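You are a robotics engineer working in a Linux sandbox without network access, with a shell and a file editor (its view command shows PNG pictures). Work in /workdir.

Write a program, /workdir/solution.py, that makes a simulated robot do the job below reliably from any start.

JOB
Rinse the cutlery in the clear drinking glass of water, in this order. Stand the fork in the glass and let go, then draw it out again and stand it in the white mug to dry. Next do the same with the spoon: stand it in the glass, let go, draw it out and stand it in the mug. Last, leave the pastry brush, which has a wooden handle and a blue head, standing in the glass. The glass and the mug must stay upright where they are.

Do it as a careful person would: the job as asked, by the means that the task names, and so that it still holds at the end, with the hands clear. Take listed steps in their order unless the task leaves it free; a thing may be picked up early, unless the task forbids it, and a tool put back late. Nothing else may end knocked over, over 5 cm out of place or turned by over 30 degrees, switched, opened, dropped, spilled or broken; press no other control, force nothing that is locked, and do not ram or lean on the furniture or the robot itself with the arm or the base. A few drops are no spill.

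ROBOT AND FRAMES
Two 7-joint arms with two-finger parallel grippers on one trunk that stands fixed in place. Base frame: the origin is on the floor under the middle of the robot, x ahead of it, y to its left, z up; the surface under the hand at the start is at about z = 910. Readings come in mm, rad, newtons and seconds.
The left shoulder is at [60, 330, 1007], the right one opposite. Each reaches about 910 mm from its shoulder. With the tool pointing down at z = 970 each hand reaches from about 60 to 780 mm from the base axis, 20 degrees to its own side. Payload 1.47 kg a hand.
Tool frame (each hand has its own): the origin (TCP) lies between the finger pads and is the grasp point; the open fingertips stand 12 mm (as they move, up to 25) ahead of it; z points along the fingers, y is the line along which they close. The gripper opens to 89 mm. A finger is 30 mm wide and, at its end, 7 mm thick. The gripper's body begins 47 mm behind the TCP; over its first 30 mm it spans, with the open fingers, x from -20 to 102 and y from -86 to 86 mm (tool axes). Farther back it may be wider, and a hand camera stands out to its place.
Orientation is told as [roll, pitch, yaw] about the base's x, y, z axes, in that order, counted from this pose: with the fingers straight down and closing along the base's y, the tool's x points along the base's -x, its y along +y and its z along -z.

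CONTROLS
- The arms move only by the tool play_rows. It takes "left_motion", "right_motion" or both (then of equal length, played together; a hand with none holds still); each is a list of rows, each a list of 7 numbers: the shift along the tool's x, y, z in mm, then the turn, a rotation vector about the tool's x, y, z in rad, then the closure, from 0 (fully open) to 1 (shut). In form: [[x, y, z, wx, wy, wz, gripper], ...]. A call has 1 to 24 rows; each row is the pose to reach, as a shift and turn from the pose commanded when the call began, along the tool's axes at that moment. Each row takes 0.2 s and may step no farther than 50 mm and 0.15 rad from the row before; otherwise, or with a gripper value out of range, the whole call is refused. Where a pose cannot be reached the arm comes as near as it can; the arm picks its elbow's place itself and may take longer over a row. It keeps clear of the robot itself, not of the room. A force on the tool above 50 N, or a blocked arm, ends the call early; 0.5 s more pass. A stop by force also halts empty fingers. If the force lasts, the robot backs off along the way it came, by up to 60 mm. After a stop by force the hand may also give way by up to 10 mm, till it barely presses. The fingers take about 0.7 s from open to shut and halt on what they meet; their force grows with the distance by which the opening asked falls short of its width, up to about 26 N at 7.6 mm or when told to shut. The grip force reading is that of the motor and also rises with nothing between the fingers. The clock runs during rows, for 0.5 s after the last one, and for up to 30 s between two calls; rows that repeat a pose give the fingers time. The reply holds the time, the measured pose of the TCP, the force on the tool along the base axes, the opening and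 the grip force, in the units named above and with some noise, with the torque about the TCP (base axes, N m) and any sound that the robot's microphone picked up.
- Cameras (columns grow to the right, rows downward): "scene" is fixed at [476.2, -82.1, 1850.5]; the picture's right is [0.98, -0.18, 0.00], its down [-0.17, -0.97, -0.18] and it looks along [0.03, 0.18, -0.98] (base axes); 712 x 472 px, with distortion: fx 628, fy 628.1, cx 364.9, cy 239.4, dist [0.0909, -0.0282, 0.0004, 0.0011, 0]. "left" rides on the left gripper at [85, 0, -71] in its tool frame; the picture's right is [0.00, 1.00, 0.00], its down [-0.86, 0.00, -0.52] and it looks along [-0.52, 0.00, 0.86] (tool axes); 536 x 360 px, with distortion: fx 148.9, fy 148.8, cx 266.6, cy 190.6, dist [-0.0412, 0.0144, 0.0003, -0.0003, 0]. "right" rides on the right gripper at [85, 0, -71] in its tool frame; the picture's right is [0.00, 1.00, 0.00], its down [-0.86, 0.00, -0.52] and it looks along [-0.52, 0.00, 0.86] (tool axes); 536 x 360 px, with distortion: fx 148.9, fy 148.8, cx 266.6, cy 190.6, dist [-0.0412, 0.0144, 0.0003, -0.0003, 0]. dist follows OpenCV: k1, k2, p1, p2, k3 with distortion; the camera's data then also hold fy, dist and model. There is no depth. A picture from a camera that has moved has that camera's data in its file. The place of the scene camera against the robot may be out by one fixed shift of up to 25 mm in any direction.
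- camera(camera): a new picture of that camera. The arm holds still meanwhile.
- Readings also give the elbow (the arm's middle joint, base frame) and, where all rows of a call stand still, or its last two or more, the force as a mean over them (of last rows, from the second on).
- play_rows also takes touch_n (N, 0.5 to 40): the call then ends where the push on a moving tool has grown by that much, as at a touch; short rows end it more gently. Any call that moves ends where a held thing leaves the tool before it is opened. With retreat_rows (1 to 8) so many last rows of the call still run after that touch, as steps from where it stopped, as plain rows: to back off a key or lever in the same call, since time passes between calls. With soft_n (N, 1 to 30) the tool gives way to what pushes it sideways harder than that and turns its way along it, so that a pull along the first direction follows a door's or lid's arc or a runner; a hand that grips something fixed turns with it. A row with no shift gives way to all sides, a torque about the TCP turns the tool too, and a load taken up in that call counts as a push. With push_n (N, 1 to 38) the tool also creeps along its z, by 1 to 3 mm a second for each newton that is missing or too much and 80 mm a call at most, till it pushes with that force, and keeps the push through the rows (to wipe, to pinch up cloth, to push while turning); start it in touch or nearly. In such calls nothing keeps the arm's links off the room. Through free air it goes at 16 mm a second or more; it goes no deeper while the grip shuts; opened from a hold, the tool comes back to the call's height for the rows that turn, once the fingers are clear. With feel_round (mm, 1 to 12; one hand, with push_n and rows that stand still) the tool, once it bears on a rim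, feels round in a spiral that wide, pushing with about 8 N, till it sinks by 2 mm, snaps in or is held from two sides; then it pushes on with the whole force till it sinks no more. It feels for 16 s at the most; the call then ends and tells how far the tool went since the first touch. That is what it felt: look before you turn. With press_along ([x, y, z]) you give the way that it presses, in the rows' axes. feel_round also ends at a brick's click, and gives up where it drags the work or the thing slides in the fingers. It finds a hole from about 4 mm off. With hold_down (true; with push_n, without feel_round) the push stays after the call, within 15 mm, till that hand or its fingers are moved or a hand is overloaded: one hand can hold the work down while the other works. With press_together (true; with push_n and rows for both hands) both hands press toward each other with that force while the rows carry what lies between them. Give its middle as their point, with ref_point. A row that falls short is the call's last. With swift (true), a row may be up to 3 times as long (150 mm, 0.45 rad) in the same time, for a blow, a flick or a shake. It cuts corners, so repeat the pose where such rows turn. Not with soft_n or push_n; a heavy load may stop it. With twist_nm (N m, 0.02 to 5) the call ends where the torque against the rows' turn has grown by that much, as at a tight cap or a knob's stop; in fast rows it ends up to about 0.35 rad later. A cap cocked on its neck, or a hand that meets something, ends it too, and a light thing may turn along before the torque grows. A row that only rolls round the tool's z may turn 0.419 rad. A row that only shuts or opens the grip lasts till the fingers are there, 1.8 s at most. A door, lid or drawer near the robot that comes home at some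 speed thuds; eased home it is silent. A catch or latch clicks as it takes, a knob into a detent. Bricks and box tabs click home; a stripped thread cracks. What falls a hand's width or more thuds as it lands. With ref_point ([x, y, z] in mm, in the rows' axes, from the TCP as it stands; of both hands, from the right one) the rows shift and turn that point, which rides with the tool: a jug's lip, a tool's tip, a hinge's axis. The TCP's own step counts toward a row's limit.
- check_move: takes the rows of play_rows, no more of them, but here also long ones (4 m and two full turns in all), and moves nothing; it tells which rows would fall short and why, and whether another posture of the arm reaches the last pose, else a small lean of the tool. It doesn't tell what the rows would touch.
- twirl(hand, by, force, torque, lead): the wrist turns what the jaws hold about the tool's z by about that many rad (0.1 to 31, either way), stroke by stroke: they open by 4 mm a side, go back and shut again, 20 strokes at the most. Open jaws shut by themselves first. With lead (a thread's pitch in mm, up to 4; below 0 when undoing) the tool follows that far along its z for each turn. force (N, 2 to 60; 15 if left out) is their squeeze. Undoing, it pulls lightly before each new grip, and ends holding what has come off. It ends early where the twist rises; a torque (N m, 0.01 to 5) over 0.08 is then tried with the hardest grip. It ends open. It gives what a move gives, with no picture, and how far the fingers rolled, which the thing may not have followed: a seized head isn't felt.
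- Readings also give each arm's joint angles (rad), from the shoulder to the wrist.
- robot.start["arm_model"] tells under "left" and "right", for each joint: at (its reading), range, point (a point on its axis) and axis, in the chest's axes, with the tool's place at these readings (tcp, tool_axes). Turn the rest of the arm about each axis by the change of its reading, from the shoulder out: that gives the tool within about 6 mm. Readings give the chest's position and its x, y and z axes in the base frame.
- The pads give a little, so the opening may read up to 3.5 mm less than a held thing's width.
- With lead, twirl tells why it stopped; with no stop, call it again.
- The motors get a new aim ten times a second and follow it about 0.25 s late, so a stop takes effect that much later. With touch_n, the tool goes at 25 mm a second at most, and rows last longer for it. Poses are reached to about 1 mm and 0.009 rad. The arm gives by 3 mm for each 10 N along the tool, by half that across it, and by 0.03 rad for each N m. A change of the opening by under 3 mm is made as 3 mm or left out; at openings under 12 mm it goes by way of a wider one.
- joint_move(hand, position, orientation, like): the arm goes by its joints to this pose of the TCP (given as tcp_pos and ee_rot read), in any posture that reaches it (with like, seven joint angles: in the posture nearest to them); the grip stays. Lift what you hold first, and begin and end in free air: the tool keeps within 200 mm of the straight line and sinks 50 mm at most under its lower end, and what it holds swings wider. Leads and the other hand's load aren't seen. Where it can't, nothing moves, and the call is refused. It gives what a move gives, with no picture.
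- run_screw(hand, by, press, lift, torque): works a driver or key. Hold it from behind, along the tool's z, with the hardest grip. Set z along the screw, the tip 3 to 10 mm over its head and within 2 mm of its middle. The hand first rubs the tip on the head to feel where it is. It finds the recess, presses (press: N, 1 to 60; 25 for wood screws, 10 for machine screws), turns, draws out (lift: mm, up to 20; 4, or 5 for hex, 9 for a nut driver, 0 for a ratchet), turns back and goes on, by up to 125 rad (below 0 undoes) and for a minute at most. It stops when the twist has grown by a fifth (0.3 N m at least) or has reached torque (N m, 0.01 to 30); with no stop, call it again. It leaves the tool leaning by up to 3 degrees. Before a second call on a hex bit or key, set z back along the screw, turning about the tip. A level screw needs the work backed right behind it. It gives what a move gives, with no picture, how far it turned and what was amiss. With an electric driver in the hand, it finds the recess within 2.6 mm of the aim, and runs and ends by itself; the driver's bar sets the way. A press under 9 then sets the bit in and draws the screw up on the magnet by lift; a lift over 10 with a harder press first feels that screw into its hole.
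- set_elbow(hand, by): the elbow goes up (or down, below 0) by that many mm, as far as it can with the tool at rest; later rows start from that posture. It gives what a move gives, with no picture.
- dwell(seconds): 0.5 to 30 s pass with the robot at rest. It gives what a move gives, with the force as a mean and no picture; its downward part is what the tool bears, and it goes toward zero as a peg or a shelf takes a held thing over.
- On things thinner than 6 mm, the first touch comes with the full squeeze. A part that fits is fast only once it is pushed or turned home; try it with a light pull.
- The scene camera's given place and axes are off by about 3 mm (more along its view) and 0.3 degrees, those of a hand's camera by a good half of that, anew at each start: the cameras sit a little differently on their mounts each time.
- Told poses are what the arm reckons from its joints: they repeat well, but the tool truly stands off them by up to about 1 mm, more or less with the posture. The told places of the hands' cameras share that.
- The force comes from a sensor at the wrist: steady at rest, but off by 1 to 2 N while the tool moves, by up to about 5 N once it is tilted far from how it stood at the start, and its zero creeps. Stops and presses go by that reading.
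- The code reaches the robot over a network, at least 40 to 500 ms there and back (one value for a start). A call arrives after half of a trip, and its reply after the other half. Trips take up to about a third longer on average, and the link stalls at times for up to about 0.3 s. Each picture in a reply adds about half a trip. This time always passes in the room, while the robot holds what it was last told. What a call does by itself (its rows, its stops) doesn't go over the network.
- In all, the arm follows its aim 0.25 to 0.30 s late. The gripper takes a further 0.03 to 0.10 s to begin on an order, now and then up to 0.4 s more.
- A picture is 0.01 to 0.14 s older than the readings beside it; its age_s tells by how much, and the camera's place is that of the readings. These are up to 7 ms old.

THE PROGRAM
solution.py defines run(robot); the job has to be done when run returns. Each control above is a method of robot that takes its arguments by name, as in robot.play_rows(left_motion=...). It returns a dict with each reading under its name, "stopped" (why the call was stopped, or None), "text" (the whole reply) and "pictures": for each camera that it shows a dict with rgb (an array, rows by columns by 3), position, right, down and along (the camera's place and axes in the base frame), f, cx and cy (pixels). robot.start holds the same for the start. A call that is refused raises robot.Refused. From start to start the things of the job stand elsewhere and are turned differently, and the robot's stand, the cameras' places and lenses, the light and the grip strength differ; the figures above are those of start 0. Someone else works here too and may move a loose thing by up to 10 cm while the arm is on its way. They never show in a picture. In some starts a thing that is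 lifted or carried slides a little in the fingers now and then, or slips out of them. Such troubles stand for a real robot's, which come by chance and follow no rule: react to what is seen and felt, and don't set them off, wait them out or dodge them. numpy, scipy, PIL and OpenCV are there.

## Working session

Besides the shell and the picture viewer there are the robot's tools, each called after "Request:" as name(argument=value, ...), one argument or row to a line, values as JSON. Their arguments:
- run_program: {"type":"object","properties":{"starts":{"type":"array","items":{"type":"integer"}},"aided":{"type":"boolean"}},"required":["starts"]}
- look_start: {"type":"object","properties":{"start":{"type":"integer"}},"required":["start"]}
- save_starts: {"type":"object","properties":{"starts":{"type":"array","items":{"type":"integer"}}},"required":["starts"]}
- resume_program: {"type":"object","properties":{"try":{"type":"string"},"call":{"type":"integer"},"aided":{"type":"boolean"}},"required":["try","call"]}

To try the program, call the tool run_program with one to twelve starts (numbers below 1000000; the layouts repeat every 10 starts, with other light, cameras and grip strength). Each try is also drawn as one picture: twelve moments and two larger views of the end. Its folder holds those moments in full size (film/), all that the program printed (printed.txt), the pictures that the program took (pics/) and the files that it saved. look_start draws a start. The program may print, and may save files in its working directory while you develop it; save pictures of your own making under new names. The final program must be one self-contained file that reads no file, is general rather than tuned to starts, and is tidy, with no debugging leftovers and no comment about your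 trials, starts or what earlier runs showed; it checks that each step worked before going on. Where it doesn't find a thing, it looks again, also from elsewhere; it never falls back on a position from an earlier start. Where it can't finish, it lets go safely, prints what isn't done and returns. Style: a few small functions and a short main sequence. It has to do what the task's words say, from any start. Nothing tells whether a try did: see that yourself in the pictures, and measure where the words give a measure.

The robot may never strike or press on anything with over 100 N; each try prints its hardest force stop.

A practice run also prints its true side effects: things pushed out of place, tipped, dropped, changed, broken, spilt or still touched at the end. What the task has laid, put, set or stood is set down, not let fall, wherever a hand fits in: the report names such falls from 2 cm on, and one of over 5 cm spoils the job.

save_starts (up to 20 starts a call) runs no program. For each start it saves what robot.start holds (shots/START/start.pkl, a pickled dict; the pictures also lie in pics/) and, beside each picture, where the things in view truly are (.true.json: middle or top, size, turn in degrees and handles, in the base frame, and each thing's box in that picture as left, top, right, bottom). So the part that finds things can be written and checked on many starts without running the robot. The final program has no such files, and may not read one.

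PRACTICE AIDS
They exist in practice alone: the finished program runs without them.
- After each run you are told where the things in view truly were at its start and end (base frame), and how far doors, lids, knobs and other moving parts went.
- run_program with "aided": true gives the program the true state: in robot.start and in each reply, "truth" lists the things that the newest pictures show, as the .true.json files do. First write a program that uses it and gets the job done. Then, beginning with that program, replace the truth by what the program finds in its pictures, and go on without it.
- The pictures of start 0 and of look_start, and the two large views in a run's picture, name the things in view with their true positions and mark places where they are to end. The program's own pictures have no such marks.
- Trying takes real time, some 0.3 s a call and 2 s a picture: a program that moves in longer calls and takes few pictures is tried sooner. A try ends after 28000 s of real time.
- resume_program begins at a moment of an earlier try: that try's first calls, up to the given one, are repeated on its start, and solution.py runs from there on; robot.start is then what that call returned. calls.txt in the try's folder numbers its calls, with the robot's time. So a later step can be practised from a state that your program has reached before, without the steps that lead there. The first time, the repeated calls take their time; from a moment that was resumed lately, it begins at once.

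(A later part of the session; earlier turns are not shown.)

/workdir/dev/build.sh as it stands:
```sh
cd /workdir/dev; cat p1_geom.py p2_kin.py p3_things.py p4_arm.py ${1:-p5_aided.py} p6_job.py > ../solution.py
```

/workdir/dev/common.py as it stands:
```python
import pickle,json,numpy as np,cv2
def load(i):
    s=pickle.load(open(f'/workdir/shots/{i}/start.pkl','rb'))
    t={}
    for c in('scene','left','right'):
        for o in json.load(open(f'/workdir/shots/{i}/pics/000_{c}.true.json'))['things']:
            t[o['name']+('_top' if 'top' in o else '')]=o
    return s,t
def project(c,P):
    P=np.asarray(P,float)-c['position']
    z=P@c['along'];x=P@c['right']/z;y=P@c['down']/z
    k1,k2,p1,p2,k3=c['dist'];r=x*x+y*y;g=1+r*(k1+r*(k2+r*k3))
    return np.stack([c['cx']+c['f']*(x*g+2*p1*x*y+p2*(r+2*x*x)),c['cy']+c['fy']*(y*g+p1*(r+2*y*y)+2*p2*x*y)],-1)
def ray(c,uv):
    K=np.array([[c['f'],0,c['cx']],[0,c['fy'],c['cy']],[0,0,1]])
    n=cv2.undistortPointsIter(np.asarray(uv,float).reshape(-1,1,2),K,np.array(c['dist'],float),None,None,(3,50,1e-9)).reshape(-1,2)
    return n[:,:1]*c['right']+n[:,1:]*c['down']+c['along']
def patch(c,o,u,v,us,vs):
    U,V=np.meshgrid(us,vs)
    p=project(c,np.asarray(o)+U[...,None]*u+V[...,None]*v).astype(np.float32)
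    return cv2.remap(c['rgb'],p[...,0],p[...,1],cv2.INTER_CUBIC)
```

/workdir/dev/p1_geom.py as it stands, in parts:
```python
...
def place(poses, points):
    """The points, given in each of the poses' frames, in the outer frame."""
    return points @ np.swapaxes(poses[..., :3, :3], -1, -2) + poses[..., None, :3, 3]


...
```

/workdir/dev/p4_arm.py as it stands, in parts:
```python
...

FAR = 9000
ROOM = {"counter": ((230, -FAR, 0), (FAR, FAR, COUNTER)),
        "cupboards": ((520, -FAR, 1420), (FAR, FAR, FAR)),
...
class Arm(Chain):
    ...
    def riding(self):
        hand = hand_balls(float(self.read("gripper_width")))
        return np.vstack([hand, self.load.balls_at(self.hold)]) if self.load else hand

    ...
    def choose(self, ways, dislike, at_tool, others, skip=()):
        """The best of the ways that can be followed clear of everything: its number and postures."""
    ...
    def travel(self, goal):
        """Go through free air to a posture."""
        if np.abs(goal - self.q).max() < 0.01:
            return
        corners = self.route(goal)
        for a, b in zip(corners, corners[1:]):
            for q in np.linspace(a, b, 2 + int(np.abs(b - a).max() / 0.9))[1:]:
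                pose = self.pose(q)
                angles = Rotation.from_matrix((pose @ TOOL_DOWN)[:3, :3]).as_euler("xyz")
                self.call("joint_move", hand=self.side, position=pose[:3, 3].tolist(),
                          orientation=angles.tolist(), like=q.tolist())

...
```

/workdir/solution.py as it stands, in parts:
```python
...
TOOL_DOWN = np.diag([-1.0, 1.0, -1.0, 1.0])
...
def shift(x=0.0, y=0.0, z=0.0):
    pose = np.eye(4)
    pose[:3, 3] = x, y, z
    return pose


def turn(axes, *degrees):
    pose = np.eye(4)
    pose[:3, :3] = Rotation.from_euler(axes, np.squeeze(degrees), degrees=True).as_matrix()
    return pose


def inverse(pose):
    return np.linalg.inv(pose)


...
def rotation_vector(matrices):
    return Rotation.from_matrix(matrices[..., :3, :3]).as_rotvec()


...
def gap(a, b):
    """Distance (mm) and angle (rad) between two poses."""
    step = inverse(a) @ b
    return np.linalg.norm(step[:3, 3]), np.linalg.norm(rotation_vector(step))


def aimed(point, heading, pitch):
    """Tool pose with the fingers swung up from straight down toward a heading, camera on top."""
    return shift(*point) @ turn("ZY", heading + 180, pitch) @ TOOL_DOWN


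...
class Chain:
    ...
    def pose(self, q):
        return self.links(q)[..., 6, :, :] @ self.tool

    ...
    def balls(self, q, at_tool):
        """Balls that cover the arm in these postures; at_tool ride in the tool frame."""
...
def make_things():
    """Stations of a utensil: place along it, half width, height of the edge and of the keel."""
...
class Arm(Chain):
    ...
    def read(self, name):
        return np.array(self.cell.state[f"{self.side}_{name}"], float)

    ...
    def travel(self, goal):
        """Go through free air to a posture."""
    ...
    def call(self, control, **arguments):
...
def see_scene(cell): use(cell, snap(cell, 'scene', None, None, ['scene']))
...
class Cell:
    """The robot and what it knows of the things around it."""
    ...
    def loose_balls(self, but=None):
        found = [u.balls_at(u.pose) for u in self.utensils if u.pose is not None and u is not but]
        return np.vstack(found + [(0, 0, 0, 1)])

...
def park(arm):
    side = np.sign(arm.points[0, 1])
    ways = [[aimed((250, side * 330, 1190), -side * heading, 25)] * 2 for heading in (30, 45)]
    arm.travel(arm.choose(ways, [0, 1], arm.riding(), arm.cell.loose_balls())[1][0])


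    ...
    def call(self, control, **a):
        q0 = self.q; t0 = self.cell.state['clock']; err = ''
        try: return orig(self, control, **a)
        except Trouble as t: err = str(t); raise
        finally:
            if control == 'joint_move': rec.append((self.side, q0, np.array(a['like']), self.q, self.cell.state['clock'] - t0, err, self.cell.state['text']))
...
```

Request:
run_program(
  starts=[31],
  aided=true,
)

```text
start 31: the program ran to its end; ended at 179 s after 95 calls; force stops 0; side effects: none; picture: runs/007_start31/film.png
truly, at the start (base frame, mm): fork middle [483.0, 56.0, 921.0], turned -94.0 degrees; tumbler top [558.0, 123.0, 922.0], turned -97.0 degrees; mug top [579.0, -134.0, 917.0], turned 18.0 degrees; spoon middle [390.0, 50.0, 919.0], turned -78.0 degrees; pastry brush middle [430.0, -150.0, 916.0], turned -45.0 degrees; tumbler middle [558.0, 123.0, 956.0], turned -97.0 degrees; mug middle [596.0, -128.0, 957.0], turned 18.0 degrees; dish cloth middle [475.0, -368.0, 914.0], its own corners [[355.0, -263.0, 916.0], [370.0, -488.0, 913.0], [596.0, -469.0, 913.0], [580.0, -254.0, 913.0]], 99% lying open; kettle switch middle [633.0, -354.0, 948.0], turned to 0.0 degrees (shut 0.0, open 14.0); kettle lid middle [743.0, -358.0, 1125.0], turned to -0.0 degrees (shut 0.0, open 82.0)
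truly, at the end (base frame, mm): fork middle [483.0, 56.0, 921.0], turned -94.0 degrees; tumbler top [558.0, 123.0, 922.0], turned -97.0 degrees; mug top [579.0, -134.0, 917.0], turned 18.0 degrees; spoon middle [390.0, 50.0, 919.0], turned -78.0 degrees; pastry brush middle [430.0, -150.0, 916.0], turned -45.0 degrees; dish cloth middle [475.0, -368.0, 914.0], its own corners [[355.0, -263.0, 916.0], [370.0, -488.0, 913.0], [596.0, -469.0, 913.0], [580.0, -254.0, 913.0]], 99% lying open; tumbler middle [558.0, 123.0, 956.0], turned -97.0 degrees
truly, parts that move: kettle switch turns from 0 (shut) to 14 (open) degrees: 0 at the start, 0 to 0 on the way, 0 at the end; kettle lid turns from 0 (shut) to 82 (open) degrees: -0 at the start, -0 to -0 on the way, -0 at the end; top sink unit drawer slides from 0 (shut) to 475 (open) mm: 0 at the start, 0 to 0 on the way, 0 at the end; tap spout turns from 0 (shut) to 60 (open) degrees: 0 at the start, 0 to 0 on the way, 0 at the end
0 the right arm has no clear way
5 the right arm has no clear way
14 the right arm has no clear way
19 the right arm has no clear way
```

```bash
cd /workdir/dev; python - <<'EOF'
import pickle,numpy as np
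np.set_printoptions(suppress=True,precision=2,linewidth=170)
rec=pickle.load(open('../runs/007_start31/rec.pkl','rb'))
d=np.array([np.abs(r[3]-r[2]).max() for r in rec]); print(len(rec),np.sort(d))
for r in rec:
    if np.abs(r[3]-r[2]).max()>.12 or r[5]: print(r[0],r[1],r[2],r[3]-r[2],round(r[4],1),r[5])
print([ (round(np.abs(r[2]-r[1]).max(),2),round(r[4],1)) for r in rec][:30]); print(rec[5][6][-200:])
EOF
```

```text
94 [0.   0.   0.   0.   0.   0.   0.   0.01 0.01 0.01 0.01 0.01 0.01 0.01 0.01 0.01 0.01 0.01 0.01 0.01 0.01 0.01 0.01 0.01 0.01 0.01 0.01 0.01 0.01 0.01 0.01 0.01 0.01
 0.01 0.01 0.01 0.02 0.02 0.02 0.02 0.02 0.02 0.02 0.02 0.02 0.02 0.02 0.02 0.02 0.02 0.02 0.02 0.03 0.03 0.03 0.03 0.03 0.03 0.03 0.03 0.03 0.03 0.03 0.03 0.04 0.04
 0.04 0.04 0.04 0.04 0.04 0.04 0.04 0.04 0.04 0.04 0.04 0.04 0.04 0.04 0.04 0.05 0.05 0.05 0.05 0.06 0.06 0.06 0.07 0.08 0.08 0.09 0.2  2.25]
right [ 0.09 -0.44  0.43  2.08 -0.53  1.08 -0.72] [-0.24 -1.24  0.38  2.57 -0.22  0.81 -0.26] [ 1.13  0.72 -0.38 -0.42  2.25 -2.19 -2.25] 4.2 
right [ 0.39  0.08  0.22  1.78  0.76  1.05 -0.98] [ 0.67 -0.05  0.1   1.86  0.24  1.07 -0.22] [-0.2  -0.    0.19  0.    0.01 -0.   -0.  ] 2.0 
[(np.float64(0.79), 2.4), (np.float64(0.8), 2.1), (np.float64(0.49), 2.0), (np.float64(0.55), 1.7), (np.float64(0.49), 1.6), (np.float64(0.6), 1.7), (np.float64(0.4), 2.1), (np.float64(0.49), 1.6), (np.float64(0.45), 1.6), (np.float64(0.29), 1.9), (np.float64(0.49), 1.7), (np.float64(0.35), 1.5), (np.float64(0.81), 2.0), (np.float64(0.81), 1.9), (np.float64(0.39), 2.0), (np.float64(0.37), 1.4), (np.float64(0.34), 1.5), (np.float64(0.51), 2.9), (np.float64(0.57), 1.7), (np.float64(0.67), 1.9), (np.float64(0.67), 2.6), (np.float64(0.87), 2.4), (np.float64(0.44), 1.7), (np.float64(0.33), 1.5), (np.float64(0.33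), 1.4), (np.float64(0.82), 2.1), (np.float64(0.81), 2.0), (np.float64(0.74), 2.2), (np.float64(0.54), 1.9), (np.float64(0.49), 1.6)]
.38, -1.126, -0.035, 2.274, 0.314, 1.71, -0.829]
right_elbow: [-164.8, -242.1, 1180.1]
chest position: [0.1, -0.0, 1007.1]
chest axes: [[1.0, -0.0001, -0.0001], [0.0001, 1.0, 0.0], [0.0001, 0.0, 1.0]]
```

```bash
cd /workdir/dev; sh build.sh; python - <<'EOF'
import pickle,numpy as np
from common import *
np.set_printoptions(suppress=True,precision=2,linewidth=170)
M={}; exec(open('../solution.py').read(),M)
s=load(1)[0]; C=M['Chain'](s['arm_model']['right'],s['chest position'])
rec=pickle.load(open('../runs/007_start31/rec.pkl','rb'))
rows=[]
for r in rec:
    if r[0]!='right': continue
    B=C.balls(r[2],M['hand_balls'](89)); H=B[11:]
    d=np.linalg.norm(H[:,None,:3]-B[None,:8,:3],axis=2)-H[:,None,3]-B[None,:8,3]
    rows.append((d[:,:3].min().round(),d[:,3:7].min().round(),B[10,:3].round(),C.pose(r[2])[:3,3].round(),C.pose(r[1])[:3,3].round(),r[2],np.abs(r[3]-r[2]).max().round(2)))
rows.sort(key=lambda x:x[0])
for x in rows[:8]: print(*x)
print([x for x in rows if x[-1]>1])
EOF
```

```text
149.0 237.0 [  92. -355. 1393.] [ 250. -330. 1190.] [ 307. -336. 1283.] [-0.41 -1.12 -0.03  2.27  0.33  1.72 -0.85] 0.03
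149.0 237.0 [  92. -355. 1393.] [ 250. -330. 1190.] [ 335. -230. 1246.] [-0.41 -1.12 -0.03  2.27  0.33  1.72 -0.85] 0.04
149.0 237.0 [  92. -355. 1393.] [ 250. -330. 1190.] [ 301. -361. 1183.] [-0.41 -1.12 -0.03  2.27  0.33  1.72 -0.85] 0.04
149.0 237.0 [  92. -355. 1393.] [ 250. -330. 1190.] [ 385. -239. 1136.] [-0.41 -1.12 -0.03  2.27  0.33  1.72 -0.85] 0.04
149.0 237.0 [  92. -355. 1393.] [ 250. -330. 1190.] [ 319. -354. 1194.] [-0.41 -1.12 -0.03  2.27  0.33  1.72 -0.85] 0.04
149.0 237.0 [  92. -355. 1393.] [ 250. -330. 1190.] [ 344. -232. 1282.] [-0.41 -1.12 -0.03  2.27  0.33  1.72 -0.85] 0.02
149.0 237.0 [  92. -355. 1393.] [ 250. -330. 1190.] [ 301. -328. 1221.] [-0.41 -1.12 -0.03  2.27  0.33  1.72 -0.85] 0.04
149.0 237.0 [  92. -355. 1393.] [ 250. -330. 1190.] [ 383. -229. 1182.] [-0.41 -1.12 -0.03  2.27  0.33  1.72 -0.85] 0.01
[(np.float64(217.0), np.float64(215.0), array([ 132., -232., 1288.]), array([ 371., -310., 1231.]), array([ 486., -179., 1177.]), array([-0.24, -1.24,  0.38,  2.57, -0.22,  0.81, -0.26]), np.float64(2.25))]
```

```bash
cd /workdir/dev; cat > p7_test.py <<'EOF'


def run(robot):
    cell = Cell(robot); np.set_printoptions(suppress=True, precision=2, linewidth=170)
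    see_scene(cell)
    global debug
    debug = lambda *a: None
    park(cell.left); park(cell.right); arm = cell.right
    def go(q, tag):
        pose = arm.pose(q); angles = Rotation.from_matrix((pose @ TOOL_DOWN)[:3, :3]).as_euler("xyz")
        try:
            arm.call("joint_move", hand=arm.side, position=pose[:3, 3].tolist(), orientation=angles.tolist(), like=q.tolist())
            d = np.abs(arm.q - q).max()
            if tag or d > .15: print(tag, q, 'dev %.2f' % d, arm.read('elbow'))
            return d < .3
        except Trouble as t: print(tag, q, str(t)[-40:]); return False
    A = np.array([0.09, -0.44, 0.43, 2.08, -0.53, 1.08, -0.72]); B = np.array([-0.24, -1.24, 0.38, 2.57, -0.22, 0.81, -0.26])
    arm.travel(A)
    for s in (.3, .5, .6, .7, .8, .9, 1, 1.1):
        q = A + (B - A) * s
        if s > .5:
            step = inverse(arm.tcp) @ arm.pose(q)
            print('   ', robot.check_move(right_motion=[np.r_[step[:3, 3], rotation_vector(step), 0].tolist()])['text'][-150:].replace('\n', ' '))
        if not go(q, 'step %.1f' % s): break
    arm.travel(A)
    for s in (.6, .8, 1):
        ok = go(A + (B - A) * s, 'jump %.1f' % s)
        arm.travel(A)
EOF
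sh build.sh; cat p7_test.py >> ../solution.py
```

```text
(no output)
```

Request:
run_program(
  starts=[31],
  aided=true,
)

```text
start 31: the program ran to its end; ended at 59 s after 32 calls; force stops 0; side effects: none; picture: runs/008_start31/film.png
truly, at the start (base frame, mm): fork middle [483.0, 56.0, 921.0], turned -94.0 degrees; tumbler top [558.0, 123.0, 922.0], turned -97.0 degrees; mug top [579.0, -134.0, 917.0], turned 18.0 degrees; spoon middle [390.0, 50.0, 919.0], turned -78.0 degrees; pastry brush middle [430.0, -150.0, 916.0], turned -45.0 degrees; tumbler middle [558.0, 123.0, 956.0], turned -97.0 degrees; mug middle [596.0, -128.0, 957.0], turned 18.0 degrees; dish cloth middle [475.0, -368.0, 914.0], its own corners [[355.0, -263.0, 916.0], [370.0, -488.0, 913.0], [596.0, -469.0, 913.0], [580.0, -254.0, 913.0]], 99% lying open; kettle switch middle [633.0, -354.0, 948.0], turned to 0.0 degrees (shut 0.0, open 14.0); kettle lid middle [743.0, -358.0, 1125.0], turned to -0.0 degrees (shut 0.0, open 82.0)
truly, at the end (base frame, mm): fork middle [483.0, 56.0, 921.0], turned -94.0 degrees; tumbler top [558.0, 123.0, 922.0], turned -97.0 degrees; mug top [579.0, -134.0, 917.0], turned 18.0 degrees; spoon middle [390.0, 50.0, 919.0], turned -78.0 degrees; pastry brush middle [430.0, -150.0, 916.0], turned -45.0 degrees; mug middle [596.0, -128.0, 957.0], turned 18.0 degrees; kettle lid middle [743.0, -358.0, 1125.0], turned to -0.0 degrees (shut 0.0, open 82.0); kettle switch middle [633.0, -354.0, 948.0], turned to 0.0 degrees (shut 0.0, open 14.0); dish cloth middle [475.0, -368.0, 914.0], its own corners [[355.0, -263.0, 916.0], [370.0, -488.0, 913.0], [596.0, -469.0, 913.0], [580.0, -254.0, 913.0]], 99% lying open;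 kettle middle [728.0, -382.0, 1024.0], turned -120.0 degrees; tumbler middle [558.0, 123.0, 956.0], turned -97.0 degrees; kettle base middle [744.0, -354.0, 921.0], turned -120.0 degrees; top sink unit drawer middle [575.0, -278.0, 787.0], slid to 0.0 (shut 0.0, open 475.0)
truly, parts that move: kettle switch turns from 0 (shut) to 14 (open) degrees: 0 at the start, 0 to 0 on the way, 0 at the end; kettle lid turns from 0 (shut) to 82 (open) degrees: -0 at the start, -0 to -0 on the way, -0 at the end; top sink unit drawer slides from 0 (shut) to 475 (open) mm: 0 at the start, 0 to 0 on the way, 0 at the end
step 0.3 [-0.01 -0.68  0.41  2.23 -0.44  1.   -0.58] dev 0.01 [ -85.  -310.1 1266. ]
step 0.5 [-0.07 -0.84  0.41  2.33 -0.38  0.95 -0.49] dev 0.02 [-123.2 -300.  1239.8]
    every row is in reach
step 0.6 [-0.11 -0.92  0.4   2.37 -0.34  0.92 -0.44] dev 0.02 [-138.8 -291.2 1225. ]
    every row is in reach
step 0.7 [-0.14 -1.    0.4   2.42 -0.31  0.89 -0.4 ] dev 0.00 [-155.2 -279.9 1205.9]
    every row is in reach
step 0.8 [-0.17 -1.08  0.39  2.47 -0.28  0.86 -0.35] dev 0.03 [-167.  -274.9 1190.9]
    every row is in reach
step 0.9 [-0.21 -1.16  0.39  2.52 -0.25  0.84 -0.31] dev 0.01 [-178.9 -262.  1171. ]
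    every row is in reach
step 1.0 [-0.24 -1.24  0.38  2.57 -0.22  0.81 -0.26] dev 0.04 [-189.8 -255.9 1151. ]
    every row is in reach
step 1.1 [-0.27 -1.32  0.38  2.62 -0.19  0.78 -0.21] dev 0.01 [-196.9 -241.1 1128.1]
jump 0.6 [-0.11 -0.92  0.4   2.37 -0.34  0.92 -0.44] dev 0.02 [-138.9 -292.  1224.9]
jump 0.8 [-0.17 -1.08  0.39  2.47 -0.28  0.86 -0.35] dev 0.61 [-128.  -412.  1223.1]
jump 1.0 [-0.24 -1.24  0.38  2.57 -0.22  0.81 -0.26] dev 2.25 [  -0.1 -409.  1286.9]
```

```bash
cd /workdir/dev; python - <<'EOF'
s=open('p4_arm.py').read()
s=s.replace("2 + int(np.abs(b - a).max() / 0.9))","2 + int(np.max(np.abs(b - a) / JOINT_STEP)))")
s=s.replace("FAR = 9000\n","JOINT_STEP = np.array([0.35, 0.28, 0.35, 0.35, 0.6, 0.5, 0.9])\nFAR = 9000\n")
open('p4_arm.py','w').write(s)
EOF
cat > p7_test.py <<'EOF'


def run(robot):
    cell = Cell(robot); rec = []; np.set_printoptions(suppress=True, precision=2, linewidth=170)
    see_scene(cell)
    orig = Arm.call
    def call(self, control, **a):
        q0 = self.q; t0 = self.cell.state['clock']; err = ''
        try: return orig(self, control, **a)
        except Trouble as t: err = str(t); raise
        finally:
            if control == 'joint_move': rec.append((self.side, q0, np.array(a['like']), self.q, self.cell.state['clock'] - t0, err))
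    Arm.call = call
    global debug
    debug = lambda *a: None
    park(cell.left); park(cell.right)
    R = np.random.default_rng(int(robot.start['left_tcp_pos'][0] * 10))
    for arm, sg in ((cell.right, 1), (cell.left, -1)):
      for k in range(24):
        goal = aimed((R.uniform(380, 620), sg * R.uniform(-200, 100), R.uniform(1100, 1180)), sg * R.uniform(0, 90), R.uniform(30, 85))
        if k % 4 == 0: goal = aimed((R.uniform(330, 560), sg * R.uniform(-150, 150), 1060), R.uniform(0, 360), 0)
        try:
            arm.travel(arm.choose([[goal] * 2], [0], arm.riding(), cell.loose_balls())[1][0])
            if k % 2: park(arm)
        except Trouble as t:
            if 'blocked' in str(t): print(k, t); break
      park(arm)
    d = np.array([np.abs(r[3] - r[2]).max() for r in rec]); print(len(rec), np.sort(d)[-12:])
    for r in rec:
        if np.abs(r[3] - r[2]).max() > .2 or r[5]: print(r[0], r[1], r[2], r[3] - r[2], round(r[4], 1), r[5])
    pickle.dump(rec, open('rec.pkl', 'wb'))
EOF
sh build.sh; cat p7_test.py >> ../solution.py
```

```text
(no output)
```

Request:
run_program(
  starts=[31,32],
  aided=true,
)

```text
start 31: the program ran to its end; ended at 587 s after 344 calls; force stops 0; side effects: none; picture: runs/009_start31/film.png
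truly, at the start (base frame, mm): fork middle [483.0, 56.0, 921.0], turned -94.0 degrees; tumbler top [558.0, 123.0, 922.0], turned -97.0 degrees; mug top [579.0, -134.0, 917.0], turned 18.0 degrees; spoon middle [390.0, 50.0, 919.0], turned -78.0 degrees; pastry brush middle [430.0, -150.0, 916.0], turned -45.0 degrees; tumbler middle [558.0, 123.0, 956.0], turned -97.0 degrees; mug middle [596.0, -128.0, 957.0], turned 18.0 degrees; dish cloth middle [475.0, -368.0, 914.0], its own corners [[355.0, -263.0, 916.0], [370.0, -488.0, 913.0], [596.0, -469.0, 913.0], [580.0, -254.0, 913.0]], 99% lying open; kettle switch middle [633.0, -354.0, 948.0], turned to 0.0 degrees (shut 0.0, open 14.0); kettle lid middle [743.0, -358.0, 1125.0], turned to -0.0 degrees (shut 0.0, open 82.0)
truly, at the end (base frame, mm): fork middle [483.0, 56.0, 921.0], turned -94.0 degrees; tumbler top [558.0, 123.0, 922.0], turned -97.0 degrees; mug top [579.0, -134.0, 917.0], turned 18.0 degrees; spoon middle [390.0, 50.0, 919.0], turned -78.0 degrees; pastry brush middle [430.0, -150.0, 916.0], turned -45.0 degrees; dish cloth middle [475.0, -368.0, 914.0], its own corners [[355.0, -263.0, 916.0], [370.0, -488.0, 913.0], [596.0, -469.0, 913.0], [580.0, -254.0, 913.0]], 99% lying open; tumbler middle [558.0, 123.0, 956.0], turned -97.0 degrees
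truly, parts that move: kettle switch turns from 0 (shut) to 14 (open) degrees: 0 at the start, 0 to 0 on the way, 0 at the end; kettle lid turns from 0 (shut) to 82 (open) degrees: -0 at the start, -0 to -0 on the way, -0 at the end; top sink unit drawer slides from 0 (shut) to 475 (open) mm: 0 at the start, 0 to 0 on the way, 0 at the end; tap spout turns from 0 (shut) to 60 (open) degrees: 0 at the start, 0 to 0 on the way, 0 at the end; second sink unit drawer slides from 0 (shut) to 475 (open) mm: 0 at the start, 0 to 0 on the way, 0 at the end; tap lever turns from 0 (shut) to 40 (open) degrees: 0 at the start, 0 to 0 on the way, 0 at the end
343 [0.15 0.15 0.15 0.16 0.16 0.16 0.17 0.18 0.18 0.19 0.22 0.23]
right [ 0.13 -0.1   0.08  1.88  0.32  2.52 -1.26] [ 0.38  0.01 -0.06  1.75  0.57  2.43 -0.52] [-0.21  0.    0.22  0.   -0.   -0.    0.  ] 1.9 
right [ 0.51  0.13  0.26  1.67 -0.15  0.93 -0.51] [ 0.75  0.05 -0.01  1.76 -0.12  0.75  0.21] [-0.23  0.    0.23 -0.   -0.02  0.    0.02] 1.8

start 32: the program ran to its end; ended at 401 s after 277 calls; force stops 0; side effects: none; picture: runs/009_start32/film.png
truly, at the start (base frame, mm): fork middle [514.0, 184.0, 921.0], turned 55.0 degrees; tumbler top [672.0, 132.0, 922.0], turned -114.0 degrees; mug top [619.0, -39.0, 917.0], turned 116.0 degrees; spoon middle [400.0, 140.0, 919.0], turned -90.0 degrees; pastry brush middle [413.0, -59.0, 916.0], turned 11.0 degrees; dish cloth middle [475.0, -268.0, 914.0], its own corners [[355.0, -163.0, 916.0], [370.0, -388.0, 913.0], [596.0, -369.0, 913.0], [580.0, -155.0, 913.0]], 99% lying open; mug middle [611.0, -23.0, 957.0], turned 116.0 degrees; tumbler middle [672.0, 132.0, 956.0], turned -114.0 degrees; kettle switch middle [633.0, -254.0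, 948.0], turned to 0.0 degrees (shut 0.0, open 14.0); kettle lid middle [743.0, -258.0, 1125.0], turned to -0.0 degrees (shut 0.0, open 82.0); kettle middle [728.0, -282.0, 1024.0], turned -120.0 degrees
truly, at the end (base frame, mm): fork middle [514.0, 184.0, 921.0], turned 55.0 degrees; tumbler top [672.0, 132.0, 922.0], turned -114.0 degrees; mug top [619.0, -39.0, 917.0], turned 116.0 degrees; spoon middle [400.0, 140.0, 919.0], turned -90.0 degrees; pastry brush middle [413.0, -59.0, 916.0], turned 11.0 degrees; dish cloth middle [475.0, -268.0, 914.0], its own corners [[355.0, -163.0, 916.0], [370.0, -388.0, 913.0], [596.0, -369.0, 913.0], [580.0, -155.0, 913.0]], 99% lying open
truly, parts that move: kettle switch turns from 0 (shut) to 14 (open) degrees: 0 at the start, 0 to 0 on the way, 0 at the end; kettle lid turns from 0 (shut) to 82 (open) degrees: -0 at the start, -0 to -0 on the way, -0 at the end; top sink unit drawer slides from 0 (shut) to 475 (open) mm: 0 at the start, 0 to 0 on the way, 0 at the end; second sink unit drawer slides from 0 (shut) to 475 (open) mm: 0 at the start, 0 to 0 on the way, 0 at the end; tap spout turns from 0 (shut) to 60 (open) degrees: 0 at the start, 0 to 0 on the way, 0 at the end; tap lever turns from 0 (shut) to 40 (open) degrees: 0 at the start, 0 to 0 on the way, 0 at the end
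276 [0.09 0.11 0.11 0.12 0.12 0.12 0.12 0.13 0.13 0.14 0.2  0.28]
right [ 0.07 -0.15  0.26  1.89  0.74  0.82 -1.03] [ 0.32  0.06  0.08  1.81  0.97  0.71 -1.31] [-0.2   0.    0.2   0.   -0.01 -0.01  0.  ] 1.2 
left [ 0.62  0.07  0.17  1.76 -0.02  1.04  0.61] [ 0.27 -0.01  0.4   1.92 -0.03  0.68  0.52] [ 0.28 -0.   -0.28  0.   -0.    0.    0.  ] 1.4
```

```bash
cd /workdir/dev; sh build.sh; cat > data.py <<'EOF'
import pickle,glob,numpy as np,cv2
from common import *
np.set_printoptions(suppress=True,precision=2,linewidth=170)
M={}; exec(open('/workdir/solution.py').read(),M); globals().update({k:v for k,v in M.items() if not k.startswith('__')})
def logs(pat='006_start*'):
    for d in sorted(glob.glob('/workdir/runs/'+pat)):
        yield d.split('/')[-1], pickle.load(open(d+'/log.pkl','rb'))
def true_pose(o, near):
    c = [shift(*o['centre']) @ turn('ZYX', o['yaw'], s * t, r) @ shift(z=-o['size'][2] / 2) for s in (1, -1) for t, r in ((o['tilt'], 0), (180 - o['tilt'], 180))]
    return min(c, key=lambda p: gap(p, near)[1])
def tile(ims,nc,name='/tmp/s.png'):
    h=max(i.shape[0] for i in ims); w=max(i.shape[1] for i in ims)
    ims=[np.pad(i,((0,h-i.shape[0]),(0,w-i.shape[1]),(0,0))) for i in ims]
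    while len(ims)%nc: ims.append(ims[0]*0)
    cv2.imwrite(name,np.vstack([np.hstack(ims[i:i+nc]) for i in range(0,len(ims),nc)])[...,::-1])
EOF
cat > shape.py <<'EOF'
from data import *
U={u.name:u for u in make_things()[:3]}
side={n:[] for n in U}
for d,log in logs():
    for i,(tag,cam,c,m) in enumerate(log):
        if tag=='held' and cam=='right' and m['holder']==['left'] and m['name'] in m['truth']:
            P=true_pose(m['truth'][m['name']],m['pose'])
            v=P[:3,3]-c['position']; dist=np.linalg.norm(v); a=abs(v@P[:3,1])/dist
            if P[2,3]>1080: side[m['name']].append((dist/a**3,d,i,c,P))
ims=[]
for n in U:
    for k,d,i,c,P in sorted(side[n],key=lambda x:x[0])[:6]:
        us=np.arange(-110,115,.33); vs=np.arange(40,-20,-.33)
        im=patch(c,P[:3,3],P[:3,0],P[:3,2],us,vs).copy(); u=U[n]
        im=np.clip((im-im.mean())*1.8+128,0,255).astype(np.uint8)
        for z,col in((u.edge,(255,0,0)),(u.keel,(0,255,0))):
            for x,zz in list(zip(u.along,z))[::2]: cv2.circle(im,(int((x+110)/.33),int((40-zz)/.33)),1,col,-1)
        cv2.putText(im,f'{d} {i} {k:.0f}',(5,15),0,.5,(255,255,0)); ims.append(im)
tile(ims,2)
EOF
python shape.py && echo ok
```

```text
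ok
```

View /tmp/s.png

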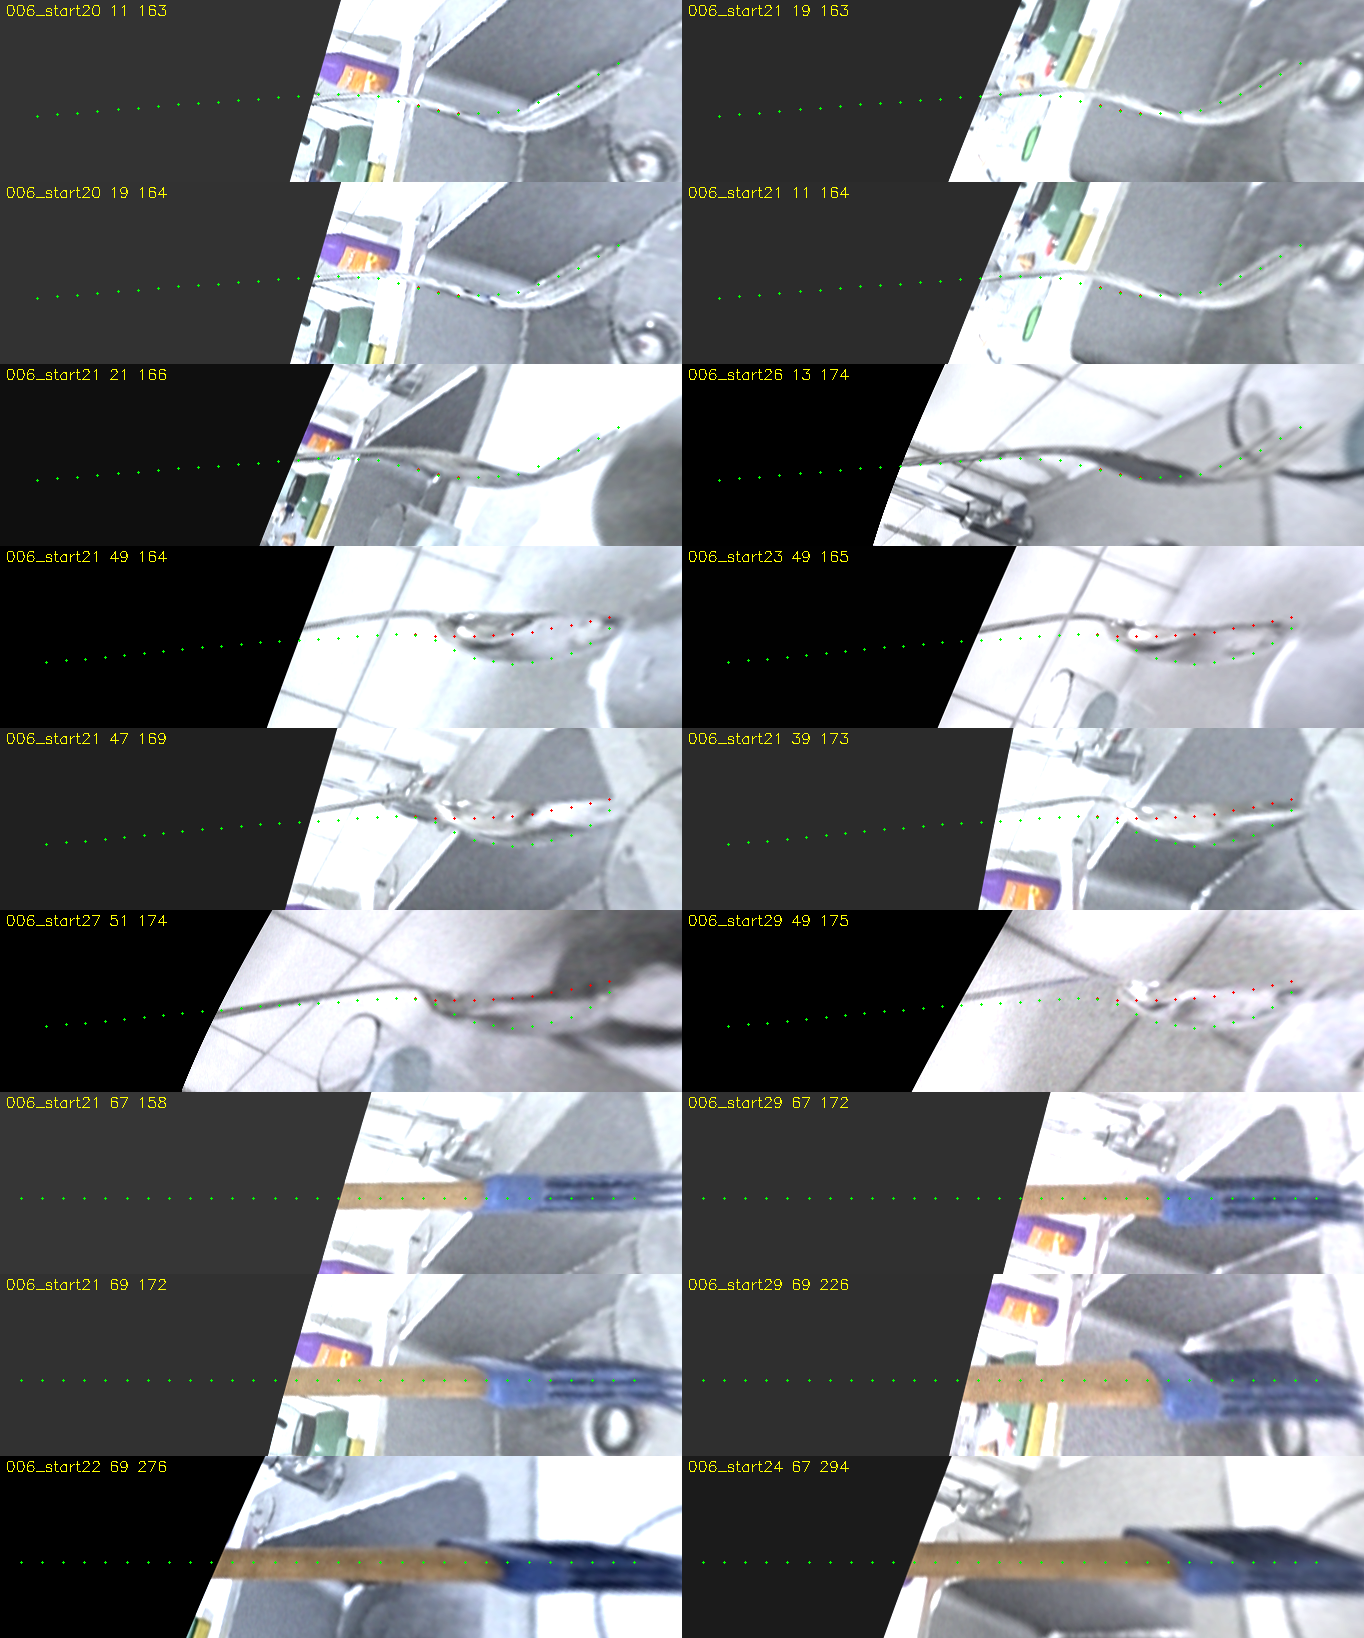

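```bash
cd /workdir/dev; cat > shape2.py <<'EOF'
from data import *
U={u.name:u for u in make_things()[:3]}
top={n:[] for n in U}
for d,log in logs():
    for i,(tag,cam,c,m) in enumerate(log):
        if tag=='lying' and m['name'] in m['truth'] and log[i-1][0]=='lying':
            P=true_pose(m['truth'][m['name']],m['pose']); top[m['name']].append((d,i,c,P))
ims=[]
U['spoon'].edge=np.interp(U['spoon'].along,[-94,20,35,60,94],[1.5,17,14,13,15])
for n in U:
    for d,i,c,P in top[n][:6]:
        us=np.arange(-110,115,.33); vs=np.arange(30,-30,-.33); u=U[n]
        X,Y=np.meshgrid(us,vs); Z=np.interp(X,u.along,u.edge)
        p=project(c,place(P,np.stack([X,Y,Z],-1).reshape(-1,3))).reshape(X.shape+(2,)).astype(np.float32)
        im=cv2.remap(c['rgb'],p[...,0],p[...,1],cv2.INTER_CUBIC)
        for s in(1,-1):
            for x,zz in list(zip(u.along,u.half))[::2]: cv2.circle(im,(int((x+110)/.33),int((30-s*zz)/.33)),1,(255,0,0),-1)
        cv2.putText(im,f'{d} {i}',(5,15),0,.5,(255,255,0)); ims.append(im)
tile(ims,2)
EOF
python shape2.py && echo ok
```

```text
ok
```

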